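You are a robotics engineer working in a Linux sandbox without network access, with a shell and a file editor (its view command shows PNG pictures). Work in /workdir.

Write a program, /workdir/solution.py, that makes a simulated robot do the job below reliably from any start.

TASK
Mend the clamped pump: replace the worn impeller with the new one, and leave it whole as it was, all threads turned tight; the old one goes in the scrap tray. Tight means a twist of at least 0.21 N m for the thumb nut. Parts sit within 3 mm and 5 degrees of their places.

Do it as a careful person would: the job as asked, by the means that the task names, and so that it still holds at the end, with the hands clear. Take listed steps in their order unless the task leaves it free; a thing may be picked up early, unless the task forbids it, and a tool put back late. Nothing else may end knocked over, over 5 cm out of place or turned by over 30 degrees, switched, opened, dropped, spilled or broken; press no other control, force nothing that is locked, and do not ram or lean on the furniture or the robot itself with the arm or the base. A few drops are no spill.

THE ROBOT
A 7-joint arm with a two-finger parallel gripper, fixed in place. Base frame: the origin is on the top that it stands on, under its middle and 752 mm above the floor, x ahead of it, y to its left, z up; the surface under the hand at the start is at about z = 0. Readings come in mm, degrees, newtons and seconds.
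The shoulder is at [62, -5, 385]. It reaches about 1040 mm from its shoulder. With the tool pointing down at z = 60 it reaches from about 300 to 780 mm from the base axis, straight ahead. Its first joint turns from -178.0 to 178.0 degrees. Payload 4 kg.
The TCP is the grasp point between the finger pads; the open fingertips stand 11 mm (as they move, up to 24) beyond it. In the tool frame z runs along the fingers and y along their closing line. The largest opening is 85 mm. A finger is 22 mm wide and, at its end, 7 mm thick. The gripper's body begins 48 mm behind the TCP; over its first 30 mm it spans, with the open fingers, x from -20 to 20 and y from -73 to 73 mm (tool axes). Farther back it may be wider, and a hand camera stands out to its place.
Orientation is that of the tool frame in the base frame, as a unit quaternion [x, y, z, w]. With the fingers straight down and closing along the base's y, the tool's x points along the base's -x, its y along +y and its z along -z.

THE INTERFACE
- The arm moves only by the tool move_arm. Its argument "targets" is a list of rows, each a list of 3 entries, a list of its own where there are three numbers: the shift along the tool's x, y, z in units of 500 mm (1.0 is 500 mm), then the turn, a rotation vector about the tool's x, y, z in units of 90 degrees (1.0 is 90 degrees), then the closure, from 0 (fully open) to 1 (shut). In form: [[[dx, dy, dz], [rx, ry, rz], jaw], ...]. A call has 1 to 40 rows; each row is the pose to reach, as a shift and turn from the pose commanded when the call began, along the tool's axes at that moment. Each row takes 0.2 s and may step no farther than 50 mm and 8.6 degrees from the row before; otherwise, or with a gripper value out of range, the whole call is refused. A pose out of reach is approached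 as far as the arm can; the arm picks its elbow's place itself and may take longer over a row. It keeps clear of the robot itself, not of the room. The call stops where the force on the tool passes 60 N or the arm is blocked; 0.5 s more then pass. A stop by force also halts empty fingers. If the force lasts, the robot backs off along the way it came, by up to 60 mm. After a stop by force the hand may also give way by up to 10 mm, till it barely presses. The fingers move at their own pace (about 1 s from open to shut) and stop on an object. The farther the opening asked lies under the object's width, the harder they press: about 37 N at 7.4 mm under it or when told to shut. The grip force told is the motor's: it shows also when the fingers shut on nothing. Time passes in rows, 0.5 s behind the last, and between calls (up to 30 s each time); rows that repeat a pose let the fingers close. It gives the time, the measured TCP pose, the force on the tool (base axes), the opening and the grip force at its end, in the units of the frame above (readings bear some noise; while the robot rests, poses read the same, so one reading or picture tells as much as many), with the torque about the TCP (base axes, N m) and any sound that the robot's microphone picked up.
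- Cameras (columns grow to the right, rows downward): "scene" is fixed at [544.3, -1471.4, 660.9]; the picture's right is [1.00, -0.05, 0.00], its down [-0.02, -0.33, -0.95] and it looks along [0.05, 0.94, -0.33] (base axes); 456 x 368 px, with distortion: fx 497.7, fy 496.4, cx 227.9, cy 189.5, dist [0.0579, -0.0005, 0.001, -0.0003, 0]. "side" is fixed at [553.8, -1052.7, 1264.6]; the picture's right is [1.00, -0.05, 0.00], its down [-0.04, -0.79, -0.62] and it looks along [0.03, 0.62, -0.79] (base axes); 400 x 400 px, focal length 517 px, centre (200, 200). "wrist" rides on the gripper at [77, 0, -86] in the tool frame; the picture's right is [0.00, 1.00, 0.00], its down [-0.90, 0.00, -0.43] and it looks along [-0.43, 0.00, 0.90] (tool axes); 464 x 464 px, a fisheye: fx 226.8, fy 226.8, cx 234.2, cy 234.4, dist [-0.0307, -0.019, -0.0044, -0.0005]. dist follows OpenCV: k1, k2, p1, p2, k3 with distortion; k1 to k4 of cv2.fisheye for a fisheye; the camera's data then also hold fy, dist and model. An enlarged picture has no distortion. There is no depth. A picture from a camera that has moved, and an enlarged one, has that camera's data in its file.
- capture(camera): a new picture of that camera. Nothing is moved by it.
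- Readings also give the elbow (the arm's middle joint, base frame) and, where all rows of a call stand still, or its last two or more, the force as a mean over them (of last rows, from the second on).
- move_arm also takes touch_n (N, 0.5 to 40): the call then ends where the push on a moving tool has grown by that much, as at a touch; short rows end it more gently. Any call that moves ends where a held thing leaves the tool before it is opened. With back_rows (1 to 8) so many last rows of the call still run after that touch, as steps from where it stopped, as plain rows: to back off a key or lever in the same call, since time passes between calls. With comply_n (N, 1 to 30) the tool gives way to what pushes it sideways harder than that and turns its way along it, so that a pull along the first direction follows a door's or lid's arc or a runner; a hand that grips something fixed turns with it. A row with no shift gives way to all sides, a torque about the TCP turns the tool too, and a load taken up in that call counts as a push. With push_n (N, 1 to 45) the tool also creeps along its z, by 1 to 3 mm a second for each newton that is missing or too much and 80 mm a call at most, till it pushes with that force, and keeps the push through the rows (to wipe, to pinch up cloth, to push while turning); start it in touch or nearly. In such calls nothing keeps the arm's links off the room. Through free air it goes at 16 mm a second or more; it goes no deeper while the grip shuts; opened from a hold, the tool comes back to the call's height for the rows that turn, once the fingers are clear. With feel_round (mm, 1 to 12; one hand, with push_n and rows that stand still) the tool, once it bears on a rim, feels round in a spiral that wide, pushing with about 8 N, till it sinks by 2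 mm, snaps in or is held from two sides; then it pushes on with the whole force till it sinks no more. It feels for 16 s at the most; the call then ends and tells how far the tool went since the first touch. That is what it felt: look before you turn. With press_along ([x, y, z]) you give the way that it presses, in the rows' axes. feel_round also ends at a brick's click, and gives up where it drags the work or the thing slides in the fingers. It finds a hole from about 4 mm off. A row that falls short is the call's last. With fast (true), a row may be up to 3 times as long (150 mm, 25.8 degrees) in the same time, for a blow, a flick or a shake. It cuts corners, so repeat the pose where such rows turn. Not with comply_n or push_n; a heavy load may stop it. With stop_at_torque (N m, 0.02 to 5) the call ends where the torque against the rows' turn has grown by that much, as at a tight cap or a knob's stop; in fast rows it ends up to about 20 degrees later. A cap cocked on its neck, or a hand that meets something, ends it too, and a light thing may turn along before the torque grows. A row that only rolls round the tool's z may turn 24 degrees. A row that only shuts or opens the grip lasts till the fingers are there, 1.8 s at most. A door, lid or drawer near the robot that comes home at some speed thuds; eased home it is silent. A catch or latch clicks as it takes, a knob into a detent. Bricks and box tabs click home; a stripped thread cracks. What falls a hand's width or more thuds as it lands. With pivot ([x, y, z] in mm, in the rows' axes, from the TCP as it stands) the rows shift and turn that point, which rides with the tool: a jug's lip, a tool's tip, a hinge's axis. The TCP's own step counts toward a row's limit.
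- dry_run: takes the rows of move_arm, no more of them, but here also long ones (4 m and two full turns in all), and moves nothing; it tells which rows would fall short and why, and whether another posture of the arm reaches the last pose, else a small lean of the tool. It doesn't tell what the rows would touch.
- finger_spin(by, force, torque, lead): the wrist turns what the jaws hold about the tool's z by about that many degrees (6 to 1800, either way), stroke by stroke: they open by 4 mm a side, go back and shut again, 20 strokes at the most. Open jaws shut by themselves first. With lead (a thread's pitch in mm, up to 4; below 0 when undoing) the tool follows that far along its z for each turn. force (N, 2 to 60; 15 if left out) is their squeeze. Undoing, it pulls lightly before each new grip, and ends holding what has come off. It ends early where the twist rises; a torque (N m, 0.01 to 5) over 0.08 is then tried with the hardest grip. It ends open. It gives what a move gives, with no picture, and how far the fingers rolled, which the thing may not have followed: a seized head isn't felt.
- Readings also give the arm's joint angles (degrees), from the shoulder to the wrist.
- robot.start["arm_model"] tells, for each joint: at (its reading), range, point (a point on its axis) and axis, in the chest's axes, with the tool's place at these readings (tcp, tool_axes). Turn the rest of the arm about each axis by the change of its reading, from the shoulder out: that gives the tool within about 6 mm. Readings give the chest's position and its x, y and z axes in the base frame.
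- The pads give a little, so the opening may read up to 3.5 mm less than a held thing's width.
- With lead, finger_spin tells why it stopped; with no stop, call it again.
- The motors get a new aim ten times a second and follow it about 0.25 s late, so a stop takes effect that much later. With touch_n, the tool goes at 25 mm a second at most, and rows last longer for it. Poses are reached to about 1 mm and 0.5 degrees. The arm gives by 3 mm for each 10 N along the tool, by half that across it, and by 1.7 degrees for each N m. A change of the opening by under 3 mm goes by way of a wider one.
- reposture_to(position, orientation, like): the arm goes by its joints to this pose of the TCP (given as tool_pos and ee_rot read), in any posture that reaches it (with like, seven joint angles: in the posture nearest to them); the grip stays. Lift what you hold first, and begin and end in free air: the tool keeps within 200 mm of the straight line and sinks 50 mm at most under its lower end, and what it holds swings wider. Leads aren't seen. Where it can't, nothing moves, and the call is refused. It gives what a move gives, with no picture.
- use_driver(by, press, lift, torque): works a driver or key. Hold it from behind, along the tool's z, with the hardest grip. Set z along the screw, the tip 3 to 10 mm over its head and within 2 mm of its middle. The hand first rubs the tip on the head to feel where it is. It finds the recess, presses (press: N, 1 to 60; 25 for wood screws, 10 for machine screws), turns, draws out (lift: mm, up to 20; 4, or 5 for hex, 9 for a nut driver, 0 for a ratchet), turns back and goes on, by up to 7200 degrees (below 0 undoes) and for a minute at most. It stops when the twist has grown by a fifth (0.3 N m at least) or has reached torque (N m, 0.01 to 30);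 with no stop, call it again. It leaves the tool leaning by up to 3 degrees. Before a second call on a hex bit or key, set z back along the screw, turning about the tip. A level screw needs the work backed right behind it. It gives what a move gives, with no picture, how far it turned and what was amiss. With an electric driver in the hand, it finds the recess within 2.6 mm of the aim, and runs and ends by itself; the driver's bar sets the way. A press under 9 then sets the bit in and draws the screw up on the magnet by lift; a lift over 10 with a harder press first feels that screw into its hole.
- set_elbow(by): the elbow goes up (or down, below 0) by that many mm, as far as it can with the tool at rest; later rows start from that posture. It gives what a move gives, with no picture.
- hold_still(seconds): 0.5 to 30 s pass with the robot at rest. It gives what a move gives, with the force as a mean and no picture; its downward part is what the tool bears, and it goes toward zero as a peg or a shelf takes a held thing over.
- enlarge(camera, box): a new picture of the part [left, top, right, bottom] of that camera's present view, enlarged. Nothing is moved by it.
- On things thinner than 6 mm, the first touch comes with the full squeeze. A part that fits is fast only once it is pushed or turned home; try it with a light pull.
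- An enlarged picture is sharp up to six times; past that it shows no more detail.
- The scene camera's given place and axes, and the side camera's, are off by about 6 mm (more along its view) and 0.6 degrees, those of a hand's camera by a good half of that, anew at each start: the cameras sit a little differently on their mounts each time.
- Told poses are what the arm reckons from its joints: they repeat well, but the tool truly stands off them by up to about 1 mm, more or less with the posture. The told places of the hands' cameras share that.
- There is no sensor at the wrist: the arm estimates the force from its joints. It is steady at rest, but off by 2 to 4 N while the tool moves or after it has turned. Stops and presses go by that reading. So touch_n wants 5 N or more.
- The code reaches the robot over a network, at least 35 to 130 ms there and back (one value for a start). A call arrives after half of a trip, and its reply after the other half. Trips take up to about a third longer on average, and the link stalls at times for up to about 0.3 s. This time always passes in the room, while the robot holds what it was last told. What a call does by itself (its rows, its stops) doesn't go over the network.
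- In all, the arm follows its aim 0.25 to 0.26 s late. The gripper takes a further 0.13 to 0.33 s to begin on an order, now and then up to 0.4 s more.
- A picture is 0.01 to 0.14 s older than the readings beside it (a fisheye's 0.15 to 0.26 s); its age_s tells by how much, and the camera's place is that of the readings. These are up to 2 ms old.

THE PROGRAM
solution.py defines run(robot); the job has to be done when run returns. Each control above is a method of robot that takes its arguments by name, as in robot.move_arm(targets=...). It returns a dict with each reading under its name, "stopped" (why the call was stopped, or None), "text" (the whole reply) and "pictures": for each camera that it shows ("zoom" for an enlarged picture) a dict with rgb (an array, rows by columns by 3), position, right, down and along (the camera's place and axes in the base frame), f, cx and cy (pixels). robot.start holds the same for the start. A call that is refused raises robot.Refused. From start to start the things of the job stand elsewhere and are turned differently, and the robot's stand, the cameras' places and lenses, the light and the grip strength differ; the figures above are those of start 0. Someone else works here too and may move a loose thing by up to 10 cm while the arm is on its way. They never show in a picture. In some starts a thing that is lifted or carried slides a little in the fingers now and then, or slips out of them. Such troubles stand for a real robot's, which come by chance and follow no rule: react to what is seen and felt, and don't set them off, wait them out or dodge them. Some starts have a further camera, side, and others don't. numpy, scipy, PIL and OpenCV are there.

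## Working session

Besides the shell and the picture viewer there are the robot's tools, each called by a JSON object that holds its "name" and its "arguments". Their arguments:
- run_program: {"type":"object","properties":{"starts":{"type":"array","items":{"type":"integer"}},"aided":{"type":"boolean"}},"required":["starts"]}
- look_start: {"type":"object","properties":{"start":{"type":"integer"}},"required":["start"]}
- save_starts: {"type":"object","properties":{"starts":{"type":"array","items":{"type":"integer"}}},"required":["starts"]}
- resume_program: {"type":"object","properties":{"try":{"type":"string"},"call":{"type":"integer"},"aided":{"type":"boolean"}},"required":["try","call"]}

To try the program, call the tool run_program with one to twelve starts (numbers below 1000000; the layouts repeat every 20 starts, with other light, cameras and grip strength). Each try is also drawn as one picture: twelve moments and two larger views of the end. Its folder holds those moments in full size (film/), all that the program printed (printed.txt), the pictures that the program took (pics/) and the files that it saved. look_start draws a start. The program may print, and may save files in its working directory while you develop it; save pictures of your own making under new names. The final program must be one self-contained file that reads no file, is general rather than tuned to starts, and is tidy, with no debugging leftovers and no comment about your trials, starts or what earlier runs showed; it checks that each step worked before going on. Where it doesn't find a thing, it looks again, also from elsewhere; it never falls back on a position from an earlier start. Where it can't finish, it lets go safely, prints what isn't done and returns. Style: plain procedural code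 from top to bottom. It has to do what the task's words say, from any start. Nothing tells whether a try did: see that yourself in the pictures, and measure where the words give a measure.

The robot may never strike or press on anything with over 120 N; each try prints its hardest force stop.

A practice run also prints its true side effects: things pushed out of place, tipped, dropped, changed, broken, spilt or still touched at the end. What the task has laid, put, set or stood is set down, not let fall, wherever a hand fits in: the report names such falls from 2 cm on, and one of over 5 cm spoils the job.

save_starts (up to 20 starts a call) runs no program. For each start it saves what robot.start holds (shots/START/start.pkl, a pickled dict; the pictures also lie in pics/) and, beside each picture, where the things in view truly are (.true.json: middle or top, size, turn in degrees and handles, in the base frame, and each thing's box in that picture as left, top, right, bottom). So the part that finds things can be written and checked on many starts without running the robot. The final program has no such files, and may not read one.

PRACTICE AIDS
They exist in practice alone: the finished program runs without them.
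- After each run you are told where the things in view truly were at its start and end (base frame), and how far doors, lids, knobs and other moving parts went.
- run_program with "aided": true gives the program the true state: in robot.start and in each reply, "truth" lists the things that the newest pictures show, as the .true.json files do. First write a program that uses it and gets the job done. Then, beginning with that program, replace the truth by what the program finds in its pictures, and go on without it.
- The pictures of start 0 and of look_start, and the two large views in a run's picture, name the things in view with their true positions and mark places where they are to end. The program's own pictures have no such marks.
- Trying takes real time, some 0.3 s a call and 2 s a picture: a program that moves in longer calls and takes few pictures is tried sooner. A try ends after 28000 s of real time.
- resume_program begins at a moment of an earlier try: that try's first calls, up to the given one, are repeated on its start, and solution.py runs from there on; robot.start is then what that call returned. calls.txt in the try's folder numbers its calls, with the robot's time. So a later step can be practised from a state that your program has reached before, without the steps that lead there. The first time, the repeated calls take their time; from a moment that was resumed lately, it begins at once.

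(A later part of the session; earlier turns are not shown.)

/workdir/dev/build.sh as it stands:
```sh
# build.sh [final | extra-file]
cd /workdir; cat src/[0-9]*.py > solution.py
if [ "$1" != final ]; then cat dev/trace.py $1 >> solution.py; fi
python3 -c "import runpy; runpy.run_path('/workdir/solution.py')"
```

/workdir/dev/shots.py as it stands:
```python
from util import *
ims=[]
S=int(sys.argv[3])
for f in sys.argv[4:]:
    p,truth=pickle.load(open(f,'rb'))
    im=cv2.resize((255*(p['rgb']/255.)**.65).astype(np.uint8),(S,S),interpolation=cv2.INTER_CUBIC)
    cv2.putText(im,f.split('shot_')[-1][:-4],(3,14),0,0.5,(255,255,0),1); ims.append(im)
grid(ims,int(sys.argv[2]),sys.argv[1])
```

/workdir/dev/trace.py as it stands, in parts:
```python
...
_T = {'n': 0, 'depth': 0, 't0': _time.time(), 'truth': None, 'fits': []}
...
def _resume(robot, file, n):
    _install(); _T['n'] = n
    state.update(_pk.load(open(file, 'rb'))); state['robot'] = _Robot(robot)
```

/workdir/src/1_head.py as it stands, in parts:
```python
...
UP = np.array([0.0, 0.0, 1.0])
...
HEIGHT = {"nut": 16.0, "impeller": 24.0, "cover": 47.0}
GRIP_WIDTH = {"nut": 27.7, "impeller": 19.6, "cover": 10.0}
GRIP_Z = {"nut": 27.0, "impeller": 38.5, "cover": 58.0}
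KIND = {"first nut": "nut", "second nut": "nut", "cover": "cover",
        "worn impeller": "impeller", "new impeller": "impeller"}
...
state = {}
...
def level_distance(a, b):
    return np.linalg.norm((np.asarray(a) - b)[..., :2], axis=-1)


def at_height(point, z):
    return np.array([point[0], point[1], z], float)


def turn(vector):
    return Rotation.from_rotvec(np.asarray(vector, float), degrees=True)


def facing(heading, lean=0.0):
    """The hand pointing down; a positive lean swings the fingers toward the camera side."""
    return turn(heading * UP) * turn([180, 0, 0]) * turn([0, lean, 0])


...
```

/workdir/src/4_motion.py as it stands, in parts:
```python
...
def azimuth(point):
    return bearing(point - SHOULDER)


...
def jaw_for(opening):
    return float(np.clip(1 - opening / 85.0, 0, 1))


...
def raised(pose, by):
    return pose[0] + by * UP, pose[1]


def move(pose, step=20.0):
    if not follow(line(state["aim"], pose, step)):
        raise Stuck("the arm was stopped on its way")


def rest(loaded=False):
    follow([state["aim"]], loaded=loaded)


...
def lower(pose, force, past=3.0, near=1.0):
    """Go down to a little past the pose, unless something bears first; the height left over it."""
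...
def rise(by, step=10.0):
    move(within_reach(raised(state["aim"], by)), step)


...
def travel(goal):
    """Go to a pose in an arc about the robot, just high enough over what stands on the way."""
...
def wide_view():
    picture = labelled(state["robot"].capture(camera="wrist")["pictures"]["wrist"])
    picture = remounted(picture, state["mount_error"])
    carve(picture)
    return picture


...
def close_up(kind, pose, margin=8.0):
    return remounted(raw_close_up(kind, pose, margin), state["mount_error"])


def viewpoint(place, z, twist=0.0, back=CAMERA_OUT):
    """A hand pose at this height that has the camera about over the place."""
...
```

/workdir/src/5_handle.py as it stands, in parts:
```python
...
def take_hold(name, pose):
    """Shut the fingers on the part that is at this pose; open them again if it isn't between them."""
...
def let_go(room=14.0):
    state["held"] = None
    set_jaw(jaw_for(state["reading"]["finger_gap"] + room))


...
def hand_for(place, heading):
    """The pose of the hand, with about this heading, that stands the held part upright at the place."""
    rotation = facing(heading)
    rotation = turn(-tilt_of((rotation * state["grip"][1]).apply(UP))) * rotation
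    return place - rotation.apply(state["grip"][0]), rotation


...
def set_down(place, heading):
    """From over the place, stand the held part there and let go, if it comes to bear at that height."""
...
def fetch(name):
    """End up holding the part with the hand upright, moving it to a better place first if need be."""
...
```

View /tmp/a.png

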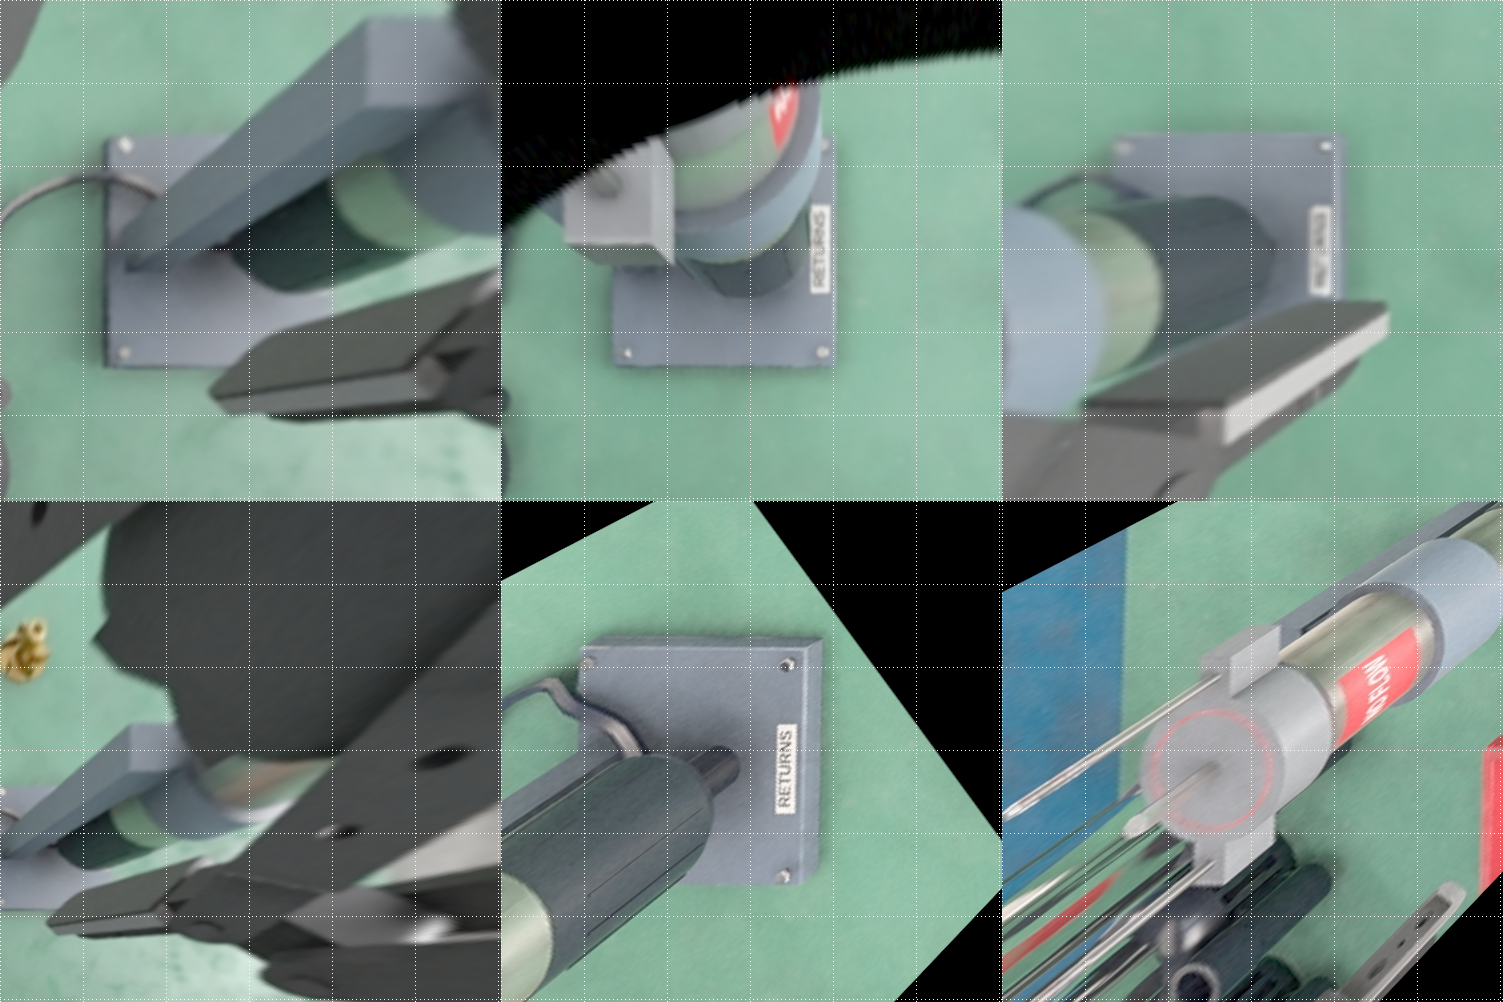

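```bash
cd /workdir; cat > dev/res.py <<'E'

def shot(tag,pic):
    _pk.dump((pic,_T['truth']),open(f'shot_{tag}.pkl','wb'))
def true_place(word,near):
    c=[np.array(t['centre']) for t in _T['truth'] if word in t['name'] and 'centre' in t]
    return min(c,key=lambda p:level_distance(p,near))
def views(tag,kind,word,near):
    state['jaw']=0.0
    travel(viewpoint(near,300)); rest(); shot(tag+'_wide',wide_view())
    c=true_place(word,near); print('TRUE',tag,[t for t in _T['truth'] if word in t['name']])
    g=(c-HEIGHT[kind]/2*UP,turn(0*UP))
    shot(tag+'_far',close_up(kind,g,25))
    for tw in (0,110,-110):
        travel(viewpoint(c,c[2]+125,tw,10)); rest(); shot(f'{tag}_{tw}',close_up(kind,g,25))
def tip(name,lean0,lean1,z,spot,h=None):
    pose=state['places'][name]; kind=KIND[name]
    h=azimuth(pose[0])-90 if h is None else h
    R=facing(h,lean0); s,c=abs(np.sin(np.radians(lean0))),np.cos(np.radians(lean0))
    hand=(pose[0]+(GRIP_Z[kind]-24+8*c+11*s)*UP-16*R.apply(UP),R)
    state['jaw']=jaw_for(GRIP_WIDTH[kind]+18)
    travel(raised(hand,50)); lower(hand,12,past=0); take_hold(name,pose); rise(90)
    h=azimuth(spot)-90
    travel((at_height(spot,150),facing(h,0)))
    move((at_height(spot,150),facing(h,lean1))); move((at_height(spot,z),facing(h,lean1)))
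    let_go(40); rise(100); move((state['aim'][0],facing(h)))
def run(robot):
    _resume(robot, '/workdir/runs/008_start1/state_146.pkl', 146)
    try:
        for name,spot in (('new impeller',[330,-480,0.]),):
            spot=np.array(spot); fetch(name); travel(raised(hand_for(spot,azimuth(spot)),60)); set_down(spot,azimuth(spot))
        tip('new impeller',42,-78,62,np.array([150,-540,0.])); views('imp_down','impeller','new',[150,-540,0.])
        tip('first nut',40,-52,26,np.array([250,-380,0.])); views('nut_side','nut','nut',[250,-380,0.])
        name='second nut'; spot=np.array([330,-480,0.]); fetch(name); travel(raised(hand_for(spot,azimuth(spot)),60)); set_down(spot,azimuth(spot))
        tip('second nut',42,-78,45,np.array([400,-440,0.])); views('nut_down','nut','nut',[400,-440,0.])
        name='cover'; spot=np.array([290,-510,0.]); fetch(name); travel(raised(hand_for(spot,azimuth(spot)-90),60)); set_down(spot,azimuth(spot)-90)
        tip('cover',48,-80,62,np.array([100,-420,0.]),azimuth(spot)-90); views('cover_down','cover','cover',[100,-420,0.])
        travel(viewpoint(np.array([600,-150,0.]),330)); rest()
        shot('leaflet',state['robot'].enlarge(camera='scene',box=[290,130,456,310])['pictures']['zoom'])
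        _pk.dump({k: v for k, v in state.items() if k != 'robot'}, open(f"state_{_T['n']}.pkl", 'wb'))
    finally: print(' '*2000)
E
bash dev/build.sh dev/res.py
```

```text
(no output)
```

{"name": "resume_program", "arguments": {"try": "008_start1", "call": 146, "aided": true}}

```text
start 1: the program crashed; ended at 408 s after 29 calls; force stops 1, the hardest at 63 N; side effects: rp impeller on the floor; picture: runs/014_start1/film.png
truly, at the start (base frame, mm): new impeller middle [676.0, -303.0, 12.0], turned -18.0 degrees; strainer cover middle [484.0, -180.0, 196.0], turned -45.0 degrees; thumb nut middle [446.0, -142.0, 212.0], turned -45.0 degrees; thumb nut middle [523.0, -219.0, 212.0], turned -45.0 degrees; scrap tray top [283.0, 71.0, 4.0], turned -45.0 degrees; submersible pump middle [533.0, 277.0, 140.0], turned -41.0 degrees
truly, at the end (base frame, mm): new impeller middle [219.0, -481.0, -724.0], turned -26.0 degrees; strainer cover middle [529.0, 51.0, 24.0], turned -84.0 degrees; thumb nut middle [330.0, -298.0, 8.0], turned -145.0 degrees; thumb nut middle [400.0, -369.0, 8.0], turned -129.0 degrees; worn impeller middle [320.0, 56.0, 16.0], turned -10.0 degrees; scrap tray top [283.0, 71.0, 4.0], turned -45.0 degrees; scrap tray middle [283.0, 71.0, 18.0], turned -45.0 degrees
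                                                                                                                                                                                                                                                                                                                                                                                                                                                                                                                                                                                                                                                                                                                                                                                                                                                                                                                                                                                                                                                                                                                                                                                                                                                                                                                                                                                                                                                                                                                                                                                                                                                                                                                                               
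Traceback (most recent call last):
  File "solution.py", line 1392, in run
    tip('new impeller',42,-78,62,np.array([150,-540,0.])); views('imp_down','impeller','new',[150,-540,0.])
                                                           ~~~~~^^^^^^^^^^^^^^^^^^^^^^^^^^^^^^^^^^^^^^^^^^^
  File "solution.py", line 1375, in views
    travel(viewpoint(c,c[2]+125,tw,10)); rest(); shot(f'{tag}_{tw}',close_up(kind,g,25))
    ~~~~~~^^^^^^^^^^^^^^^^^^^^^^^^^^^^^
  File "solution.py", line 667, in travel
    raise Stuck("the arm was stopped on its way")
<run_path>.Stuck: the arm was stopped on its way
```

```bash
cd /workdir/dev; python3 shots.py /tmp/a.png 5 380 ../runs/014_start1/shot_[cin]*.pkl ../runs/014_start1/shot_l*.pkl; grep -E 'TRUE|stopped|heard|reach' ../runs/014_start1/printed.txt | cut -c1-400; ls ../runs/014_start1/state*
```

```text
   #158 move_a18 t=361.2 ([329.6 -479.2 38.6] <d -60.9 t-0.2,-0.7>) F[-1.5 1.2 1.0] Tz0.0 g20.1/40 q[-64, 59, -5, 84, 6, 36, -5] ez600 stopped in row 18: touch
   #168 move_a1 t=389.4 ([150.2 -539.7 61.3] <d -170.4 t13.0,-76.8>) F[-0.5 1.3 0.2] Tz-0.4 g59.1/0 q[-115, 94, -15, 46, -46, 93, -40] ez357 heard: thud
TRUE imp_down [{'name': 'new impeller', 'centre': [219.0, -481.0, -724.0], 'size': [56.0, 55.0, 24.0], 'yaw': -26.0, 'tilt': 90, 'foot_top_z': [-760.0, -687.0]}]
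   #175 move_a29 t=408.1 ([133.1 -220.8 11.0] <d -71.6 t0.0,0.0>) F[3.9 -1.4 2.5] Tz0.21 g85.5/2 q[-119, 103, -78, 144, 108, 94, -97] ez294 stops so far: 1, the hardest at 63 N | stopped in row 16: the force on the tool passed its limit at 63 N (the readings are from after the stop); the commanded pose is now the measured one
    raise Stuck("the arm was stopped on its way")
<run_path>.Stuck: the arm was stopped on its wayTraceback (most recent call last):
  File "/workdir/dev/shots.py", line 5, in <module>
    p,truth=pickle.load(open(f,'rb'))
                        ~~~~^^^^^^^^
FileNotFoundError: [Errno 2] No such file or directory: '../runs/014_start1/shot_l*.pkl'
ls: cannot access '../runs/014_start1/state*': No such file or directory
```

View /tmp/a.png

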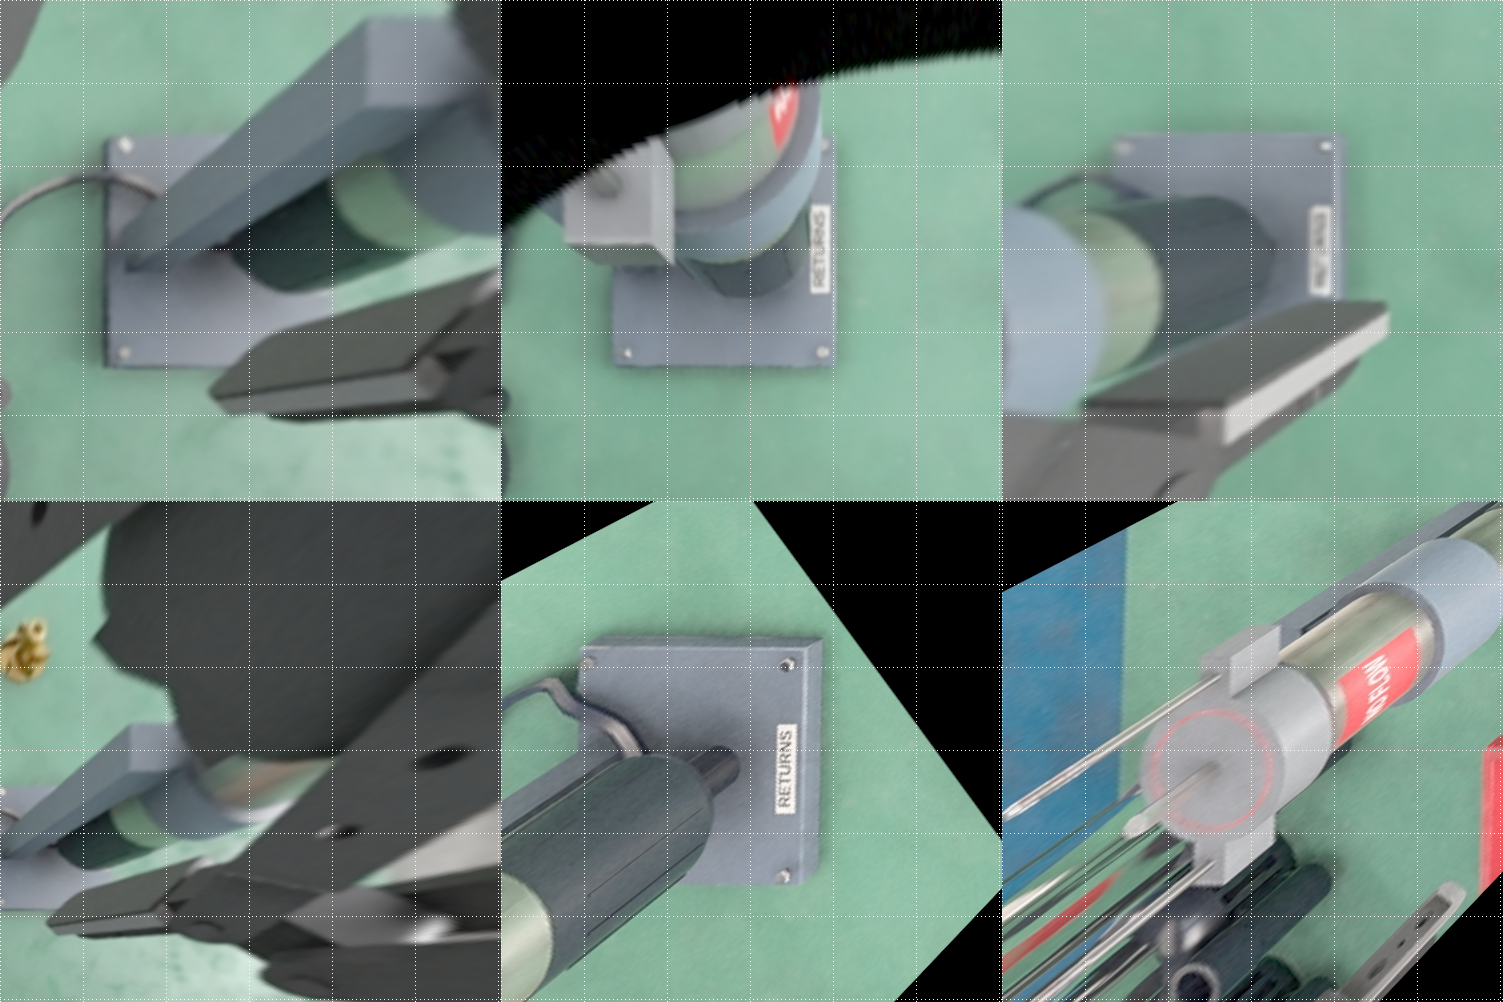

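```bash
cd /workdir && ls && ls src dev && wc -l src/* && cat src/1_head.py src/2_vision.py
```

```text
dev
pics
runs
shots
solution.py
src
start0
dev:
base.py
build.sh
cal1.py
cal2.py
cal3.py
fits.py
geo.py
mont.py
out.sh
res.py
shots.py
t1.py
t2.py
t3.py
t4.py
trace.py
util.py

src:
1_head.py
2_vision.py
3_scene.py
4_motion.py
5_handle.py
6_job.py
  110 src/1_head.py
  245 src/2_vision.py
  143 src/3_scene.py
  278 src/4_motion.py
  230 src/5_handle.py
  282 src/6_job.py
 1288 total
"""Replace the worn impeller of the clamped pump.

Lengths are in mm, angles in degrees. A pose is a pair (position, rotation) in the base frame.
A part's origin is the middle of its underside. The hand's heading is the direction of its
camera side, and its twist is that heading counted from the arm's own direction.
"""
import cv2
import numpy as np
from scipy import ndimage
from scipy.optimize import least_squares
from scipy.spatial.transform import Rotation

UP = np.array([0.0, 0.0, 1.0])

# The robot.
SHOULDER = np.array([60.0, 0.0, 385.0])
UPPER_ARM, FOREARM, HAND = 421.0, 314.0, 310.0
REACH = 718.0
FINGERTIP = 24.0
CAMERA_OUT = 77.0
MAX_TWIST = 125.0
STAND_LOW, STAND_HIGH, STAND_TOP = np.array([-100.0, -165.0]), np.array([125.0, 215.0]), 105.0

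# The pump: heights over the bench, and the distance of each stud from the shaft.
DECK_Z, SHAFT_TOP_Z, COVER_TOP_Z, THREAD_Z, STUD_TOP_Z = 172.0, 192.0, 204.0, 210.0, 215.0
STUD_OUT = 54.0
PITCH = 1.0
STROKE = 220.0
TIGHT_TORQUE, LEAST_TORQUE = 0.32, 0.26

# The parts: outer radius, height, width between the pads, and the TCP's height over the foot.
RADIUS = {"nut": 14.0, "impeller": 28.0, "cover": 64.0}
HEIGHT = {"nut": 16.0, "impeller": 24.0, "cover": 47.0}
GRIP_WIDTH = {"nut": 27.7, "impeller": 19.6, "cover": 10.0}
GRIP_Z = {"nut": 27.0, "impeller": 38.5, "cover": 58.0}
KIND = {"first nut": "nut", "second nut": "nut", "cover": "cover",
        "worn impeller": "impeller", "new impeller": "impeller"}

# The map of the bench: cell size, half width, and the height of the tallest things on it.
CELL, MAP_HALF, TALLEST = 10.0, 1100.0, 290.0

LIGHT, WARMTH = 0, 1

state = {}


class Slipped(Exception):
    """The held part has left the fingers."""


class Stuck(Exception):
    """A step can't be done."""


# ---------------------------------------------------------------- geometry

def wrap(angle, period=360.0):
    return (angle + period / 2) % period - period / 2


def direction(angle):
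    a = np.radians(angle)
    return np.stack([np.cos(a), np.sin(a), 0 * a], -1)


def bearing(vector):
    return np.degrees(np.arctan2(vector[1], vector[0]))


def level_distance(a, b):
    return np.linalg.norm((np.asarray(a) - b)[..., :2], axis=-1)


def at_height(point, z):
    return np.array([point[0], point[1], z], float)


def turn(vector):
    return Rotation.from_rotvec(np.asarray(vector, float), degrees=True)


def facing(heading, lean=0.0):
    """The hand pointing down; a positive lean swings the fingers toward the camera side."""
    return turn(heading * UP) * turn([180, 0, 0]) * turn([0, lean, 0])


def tilt_of(axis):
    """The rotation vector that takes the vertical to this axis."""
    cross = np.cross(UP, axis)
    size = np.linalg.norm(cross)
    return cross / max(size, 1e-9) * np.degrees(np.arctan2(size, axis[2]))


def tilt_and_yaw(rotation, up=UP):
    tilt = tilt_of(rotation.apply(up))
    return tilt, bearing((turn(-tilt) * rotation).apply([1, 0, 0]))


def tilt_angle(rotation):
    return np.degrees(np.arccos(np.clip(rotation.apply(UP)[2], -1, 1)))


def compose(a, b):
    return a[0] + a[1].apply(b[0]), a[1] * b[1]


def invert(pose):
    return -pose[1].inv().apply(pose[0]), pose[1].inv()


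# ---------------------------------------------------------------- cameras

def project(picture, points):
    """Pixel indices of points; those that the camera can't see land far outside."""
    offset = np.asarray(points, float) - picture["position"]
    x, y, z = offset @ picture["right"], offset @ picture["down"], offset @ picture["along"]
    across = np.hypot(x, y) + 1e-9
    angle = np.arctan2(across, z)
    k = picture.get("dist")
    if picture.get("model") == "fisheye":
        a2 = np.minimum(angle, 1.2) ** 2
        radius = angle * (1 + a2 * (k[0] + a2 * (k[1] + a2 * (k[2] + a2 * k[3]))))
    else:
        radius = np.tan(np.minimum(angle, 1.2))
        if k is not None:
            r2 = np.minimum(radius, 1.0) ** 2
            radius = radius * (1 + r2 * (k[0] + r2 * k[1]))
    radius = np.where(angle < 1.2, radius, 50.0)
    u = picture["cx"] + picture["f"] * radius * x / across
    v = picture["cy"] + picture.get("fy", picture["f"]) * radius * y / across
    return np.stack([u, v], -1) - 0.5


def remounted(picture, error):
    """The picture with its camera shifted and turned by a mounting error in its own axes."""
    axes = np.stack([picture["right"], picture["down"], picture["along"]], 1)
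    right, down, along = (axes @ turn(error[3:6]).as_matrix()).T
    return dict(picture, position=picture["position"] + axes @ error[:3],
                right=right, down=down, along=along)


def sample(picture, image, points):
    """The values of an image of this camera at a two-dimensional array of points."""
    pixels = project(picture, points).astype(np.float32)
    return cv2.remap(image.astype(np.float32), pixels[..., 0], pixels[..., 1], cv2.INTER_LINEAR)


def level_grid(centre, half, step):
    ticks = np.arange(-half, half + step / 2, step)
    x, y = np.meshgrid(ticks, ticks, indexing="ij")
    return np.stack([x, y, 0 * x], -1) + centre


def disc(radius):
    size = 2 * int(round(radius)) + 1
    return cv2.getStructuringElement(cv2.MORPH_ELLIPSE, (size, size))


def colours(picture):
    """Masks of the green mat, brass, the red tray and white paper."""
    hsv = cv2.cvtColor(cv2.GaussianBlur(picture["rgb"], (0, 0), 0.7), cv2.COLOR_RGB2HSV)
    hue, saturation, value = hsv[..., 0] * 2.0, hsv[..., 1] / 255.0, hsv[..., 2] / 1.0
    green = (hue > 105) & (hue < 180) & (saturation > 0.15) & (value > 30)
    usual = np.median(value[green]) if green.any() else 110.0
    return {"mat": green & (value > 0.45 * usual),
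            "brass": (hue > 18) & (hue < 80) & (saturation > 0.3) & (value > 0.2 * usual),
            "red": ((hue < 14) | (hue > 335)) & (saturation > 0.35) & (value > 0.25 * usual),
            "paper": (saturation < 0.25) & (value > 1.15 * usual) & ~green}


def channels(picture):
    """The picture's light and its warmth, which is red less blue."""
    rgb = picture["rgb"].astype(np.float32) + 15.0
    return [rgb.mean(2), rgb[..., 0] - rgb[..., 2]]


# ---------------------------------------------------------------- outlines of the parts
# An outline has one row for each edge point: its place (3), its outward normal (3), its channel,
# its sign (1: falls outward, -1: rises, 0: either), and how far the edge lies below the point
# where the wall under it faces the camera.

def edge_rows(points, normals, channel, sign, wall=0.0):
    return np.column_stack([points, normals, np.tile([channel, sign, wall], (len(points), 1))])


def circle_edge(radius, z, count, channel, sign, wall=0.0, x=0.0):
    normals = direction(np.arange(count) * 360.0 / count)
    return edge_rows(normals * radius + [x, 0, z], normals, channel, sign, wall)


def straight_edge(normal_angle, distance, spots, z, channel, sign):
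    normal, along = direction(normal_angle), direction(normal_angle + 90.0)
    points = [normal * distance + along * spot + z * UP for spot in spots]
    return edge_rows(points, [normal] * len(spots), channel, sign)


def cover_outline():
    rows = [circle_edge(3.35, 32, 24, LIGHT, -1, x=x) for x in (-STUD_OUT, STUD_OUT)]
    spots = np.array([26.0, 29.0, 32.0, 35.0])
    for angle in np.arange(15.0, 360.0, 30.0):
        rows += [straight_edge(angle - 90, 1.45, spots, 32.2, LIGHT, 1),
                 straight_edge(angle + 90, 1.45, -spots, 32.2, LIGHT, 1),
                 straight_edge(angle, 37.1, [-0.4, 0.4], 32.2, LIGHT, 1),
                 straight_edge(angle, 23.9, [-0.4, 0.4], 32.2, LIGHT, -1)]
    return np.vstack(rows)


def impeller_outline():
    rows = [circle_edge(28, 3, 60, WARMTH, 0, wall=3), circle_edge(9, 24, 24, LIGHT, 0)]
    for angle in np.arange(30.0, 360.0, 60.0):
        rows.append(straight_edge(angle, 5.15, np.linspace(-2.2, 2.2, 9), 24, LIGHT, -1))
    return np.vstack(rows)


OUTLINE = {
    "cover": cover_outline(),
    "impeller": impeller_outline(),
    "nut": np.vstack([circle_edge(3.3, 16, 36, LIGHT, -1), circle_edge(12.5, 16, 48, LIGHT, 0),
                      circle_edge(13.7, 14.8, 47, WARMTH, 1, wall=9)]),
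    "seal": np.vstack([circle_edge(34.55, 0, 60, WARMTH, 1), circle_edge(33.35, 0, 60, WARMTH, -1)]),
}


# ---------------------------------------------------------------- fitting outlines to pictures

def behind_fingers(picture, points):
    position, rotation = picture["tool"]
    rays = points + np.linspace(0, 0.7, 36)[:, None, None] * (picture["position"] - points)
    x, y, z = np.moveaxis((rays - position) @ rotation.as_matrix(), -1, 0)
    beside = abs(y) - picture["gap"] / 2
    pads = (abs(x) < 12.5) & (beside > -1.2) & (beside < 16) & (z < FINGERTIP + 1)
    links = (abs(x) < 20) & (beside > 0) & (beside < 14 - z) & (z < -10)
    return (pads | links | ((abs(x) < 38) & (abs(y) < 75) & (z < -48))).any(0)


def visible_edges(picture, outline, pose):
    """The rows of the outline that this camera sees when the part is at the pose."""
    rows = outline.copy()
    eye = pose[1].inv().apply(picture["position"] - pose[0])
    rows[:, 2] -= rows[:, 8] * (((eye - rows[:, :3]) * rows[:, 3:6]).sum(1) > 0)
    points = pose[0] + pose[1].apply(rows[:, :3])
    pixels = project(picture, points)
    inside = ((pixels > 4) & (pixels < np.array(picture["rgb"].shape[1::-1]) - 5)).all(1)
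    return rows[inside & ~behind_fingers(picture, points)]


def edge_pixels(picture, rows, pose):
    """Where the edge points fall in the picture, and their outward normals there."""
    points = pose[0] + pose[1].apply(rows[:, :3])
    pixels = project(picture, points)
    along = project(picture, points + 0.1 * pose[1].apply(np.cross(UP, rows[:, 3:6]))) - pixels
    along /= np.linalg.norm(along, axis=1)[:, None] + 1e-12
    return pixels, np.column_stack([-along[:, 1], along[:, 0]])


def pixels_per_mm(picture, point):
    return picture["f"] / np.linalg.norm(point - picture["position"])


def search(picture, outline, pose, reach, rotations):
    """Slide the outline level by up to reach, in each rotation, to where edges agree with it best."""
    top = outline[:, 2].max() * UP
    middle = pose[0] + pose[1].apply(top)
    shrink = min(1.0, 2.2 / pixels_per_mm(picture, middle))
    span = int(reach * pixels_per_mm(picture, middle) * shrink) + 1
    images = [cv2.resize(image, None, fx=shrink, fy=shrink, interpolation=cv2.INTER_AREA)
              for image in channels(picture)]
    fields = []
    for image in images:
        slope = np.stack(np.gradient(cv2.GaussianBlur(image, (0, 0), 0.9))[::-1], -1)
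        slope /= (np.linalg.norm(slope, axis=2) + 0.03 * images[LIGHT])[..., None]
        fields.append(np.pad(slope, ((span, span + 1), (span, span + 1), (0, 0))))
    best = (-1.0, np.zeros(2), pose[1])
    for rotation in rotations:
        trial = middle - rotation.apply(top), rotation
        rows = visible_edges(picture, outline, trial)
        if len(rows) < 20:
            continue
        pixels, normals = edge_pixels(picture, rows, trial)
        corners = np.rint((pixels + 0.5) * shrink - 0.5).astype(int)
        score = np.zeros((2 * span + 1, 2 * span + 1), np.float32)
        for (u, v), normal, row in zip(corners, normals.astype(np.float32), rows):
            window = fields[int(row[6])][v:v + 2 * span + 1, u:u + 2 * span + 1]
            agreement = window[..., 0] * normal[0] + window[..., 1] * normal[1]
            score += -float(row[7]) * agreement if row[7] else abs(agreement)
        _, peak, _, spot = cv2.minMaxLoc(score / len(rows))
        if peak > best[0]:
            best = (peak, (np.array(spot) - span) / shrink, rotation)
    goal, moved = project(picture, middle) + best[1], middle.copy()
    for _ in range(3):
        here = project(picture, moved)
        slopes = (project(picture, moved + np.eye(3)[:2]) - here).T
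        moved[:2] += np.linalg.lstsq(slopes, goal - here, rcond=None)[0]
    return moved - best[2].apply(top), best[2]


def find_edges(picture, outline, pose, width):
    """Edges within width of the outline: their rows, pixels, normals, and the share found."""
    rows = visible_edges(picture, outline, pose)
    if len(rows) < 20:
        return rows[:0], np.zeros((0, 2)), np.zeros((0, 2)), 0.0
    pixels, normals = edge_pixels(picture, rows, pose)
    span = max(2.0, width * pixels_per_mm(picture, pose[0]))
    steps = np.arange(-np.ceil(span) - 3, np.ceil(span) + 3.1, 0.25)
    lines = (pixels[:, None] + steps[:, None] * normals[:, None]).astype(np.float32)
    light, warmth = [cv2.remap(cv2.GaussianBlur(image, (0, 0), 0.8), lines[..., 0], lines[..., 1],
                               cv2.INTER_CUBIC, borderMode=cv2.BORDER_REPLICATE)
                     for image in channels(picture)]
    profiles = np.where(rows[:, 6:7] == LIGHT, light, warmth) / light.mean(1, keepdims=True)
    fall = -4 * ndimage.gaussian_filter1d(profiles, 3, axis=1, order=1, mode="nearest")
    fall = np.where(rows[:, 7:8] == 0, abs(fall), fall * rows[:, 7:8])
    peaks = (fall == ndimage.maximum_filter1d(fall, 3, axis=1)) & (abs(steps) <= span)
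    merit = peaks * (fall > 0.012) * np.sqrt(abs(fall)) * np.exp(-(steps / span) ** 2)
    found = merit.max(1) > 0
    hits = lines[np.arange(len(rows)), merit.argmax(1)]
    return rows[found], hits[found], normals[found], found.mean()


def edge_errors(picture, edges, pose):
    rows, hits, normals, _ = edges
    pixels = project(picture, pose[0] + rows[:, :3] @ pose[1].as_matrix().T)
    return ((pixels - hits) * normals).sum(1) / pixels_per_mm(picture, pose[0])


def softened(errors, scale):
    """Residuals whose squares grow only slowly for stray edges."""
    return np.sign(errors) * np.sqrt(np.log1p((errors / scale) ** 2))


def refine(picture, outline, pose, doubt, widths=(1.5, 0.8, 0.5)):
    """Fit a pose to the picture; doubt tells how far its x, y, z and turns about them may be off.

    Returns the pose and the share of the outline that lies on edges.
    """
    top = outline[:, 2].max() * UP
    scale = max(0.15, 0.4 / pixels_per_mm(picture, pose[0]))

    def changed(change):
        rotation = turn(change[3:] * doubt[3:]) * pose[1]
        return pose[0] + change[:3] * doubt[:3] + pose[1].apply(top) - rotation.apply(top), rotation

    def residuals(change, edges, width):
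        errors = edge_errors(picture, edges, changed(change))
        return np.append(softened(errors, max(scale, width / 3)), change)

    change = np.zeros(6)
    for width in widths:
        edges = find_edges(picture, outline, changed(change), width)
        if len(edges[0]) < 15:
            return pose, 0.0
        change = least_squares(residuals, change, args=(edges, width), max_nfev=15).x
    errors = edge_errors(picture, edges, changed(change))
    return changed(change), edges[3] * np.mean(abs(errors) < 1.7 * scale)
```

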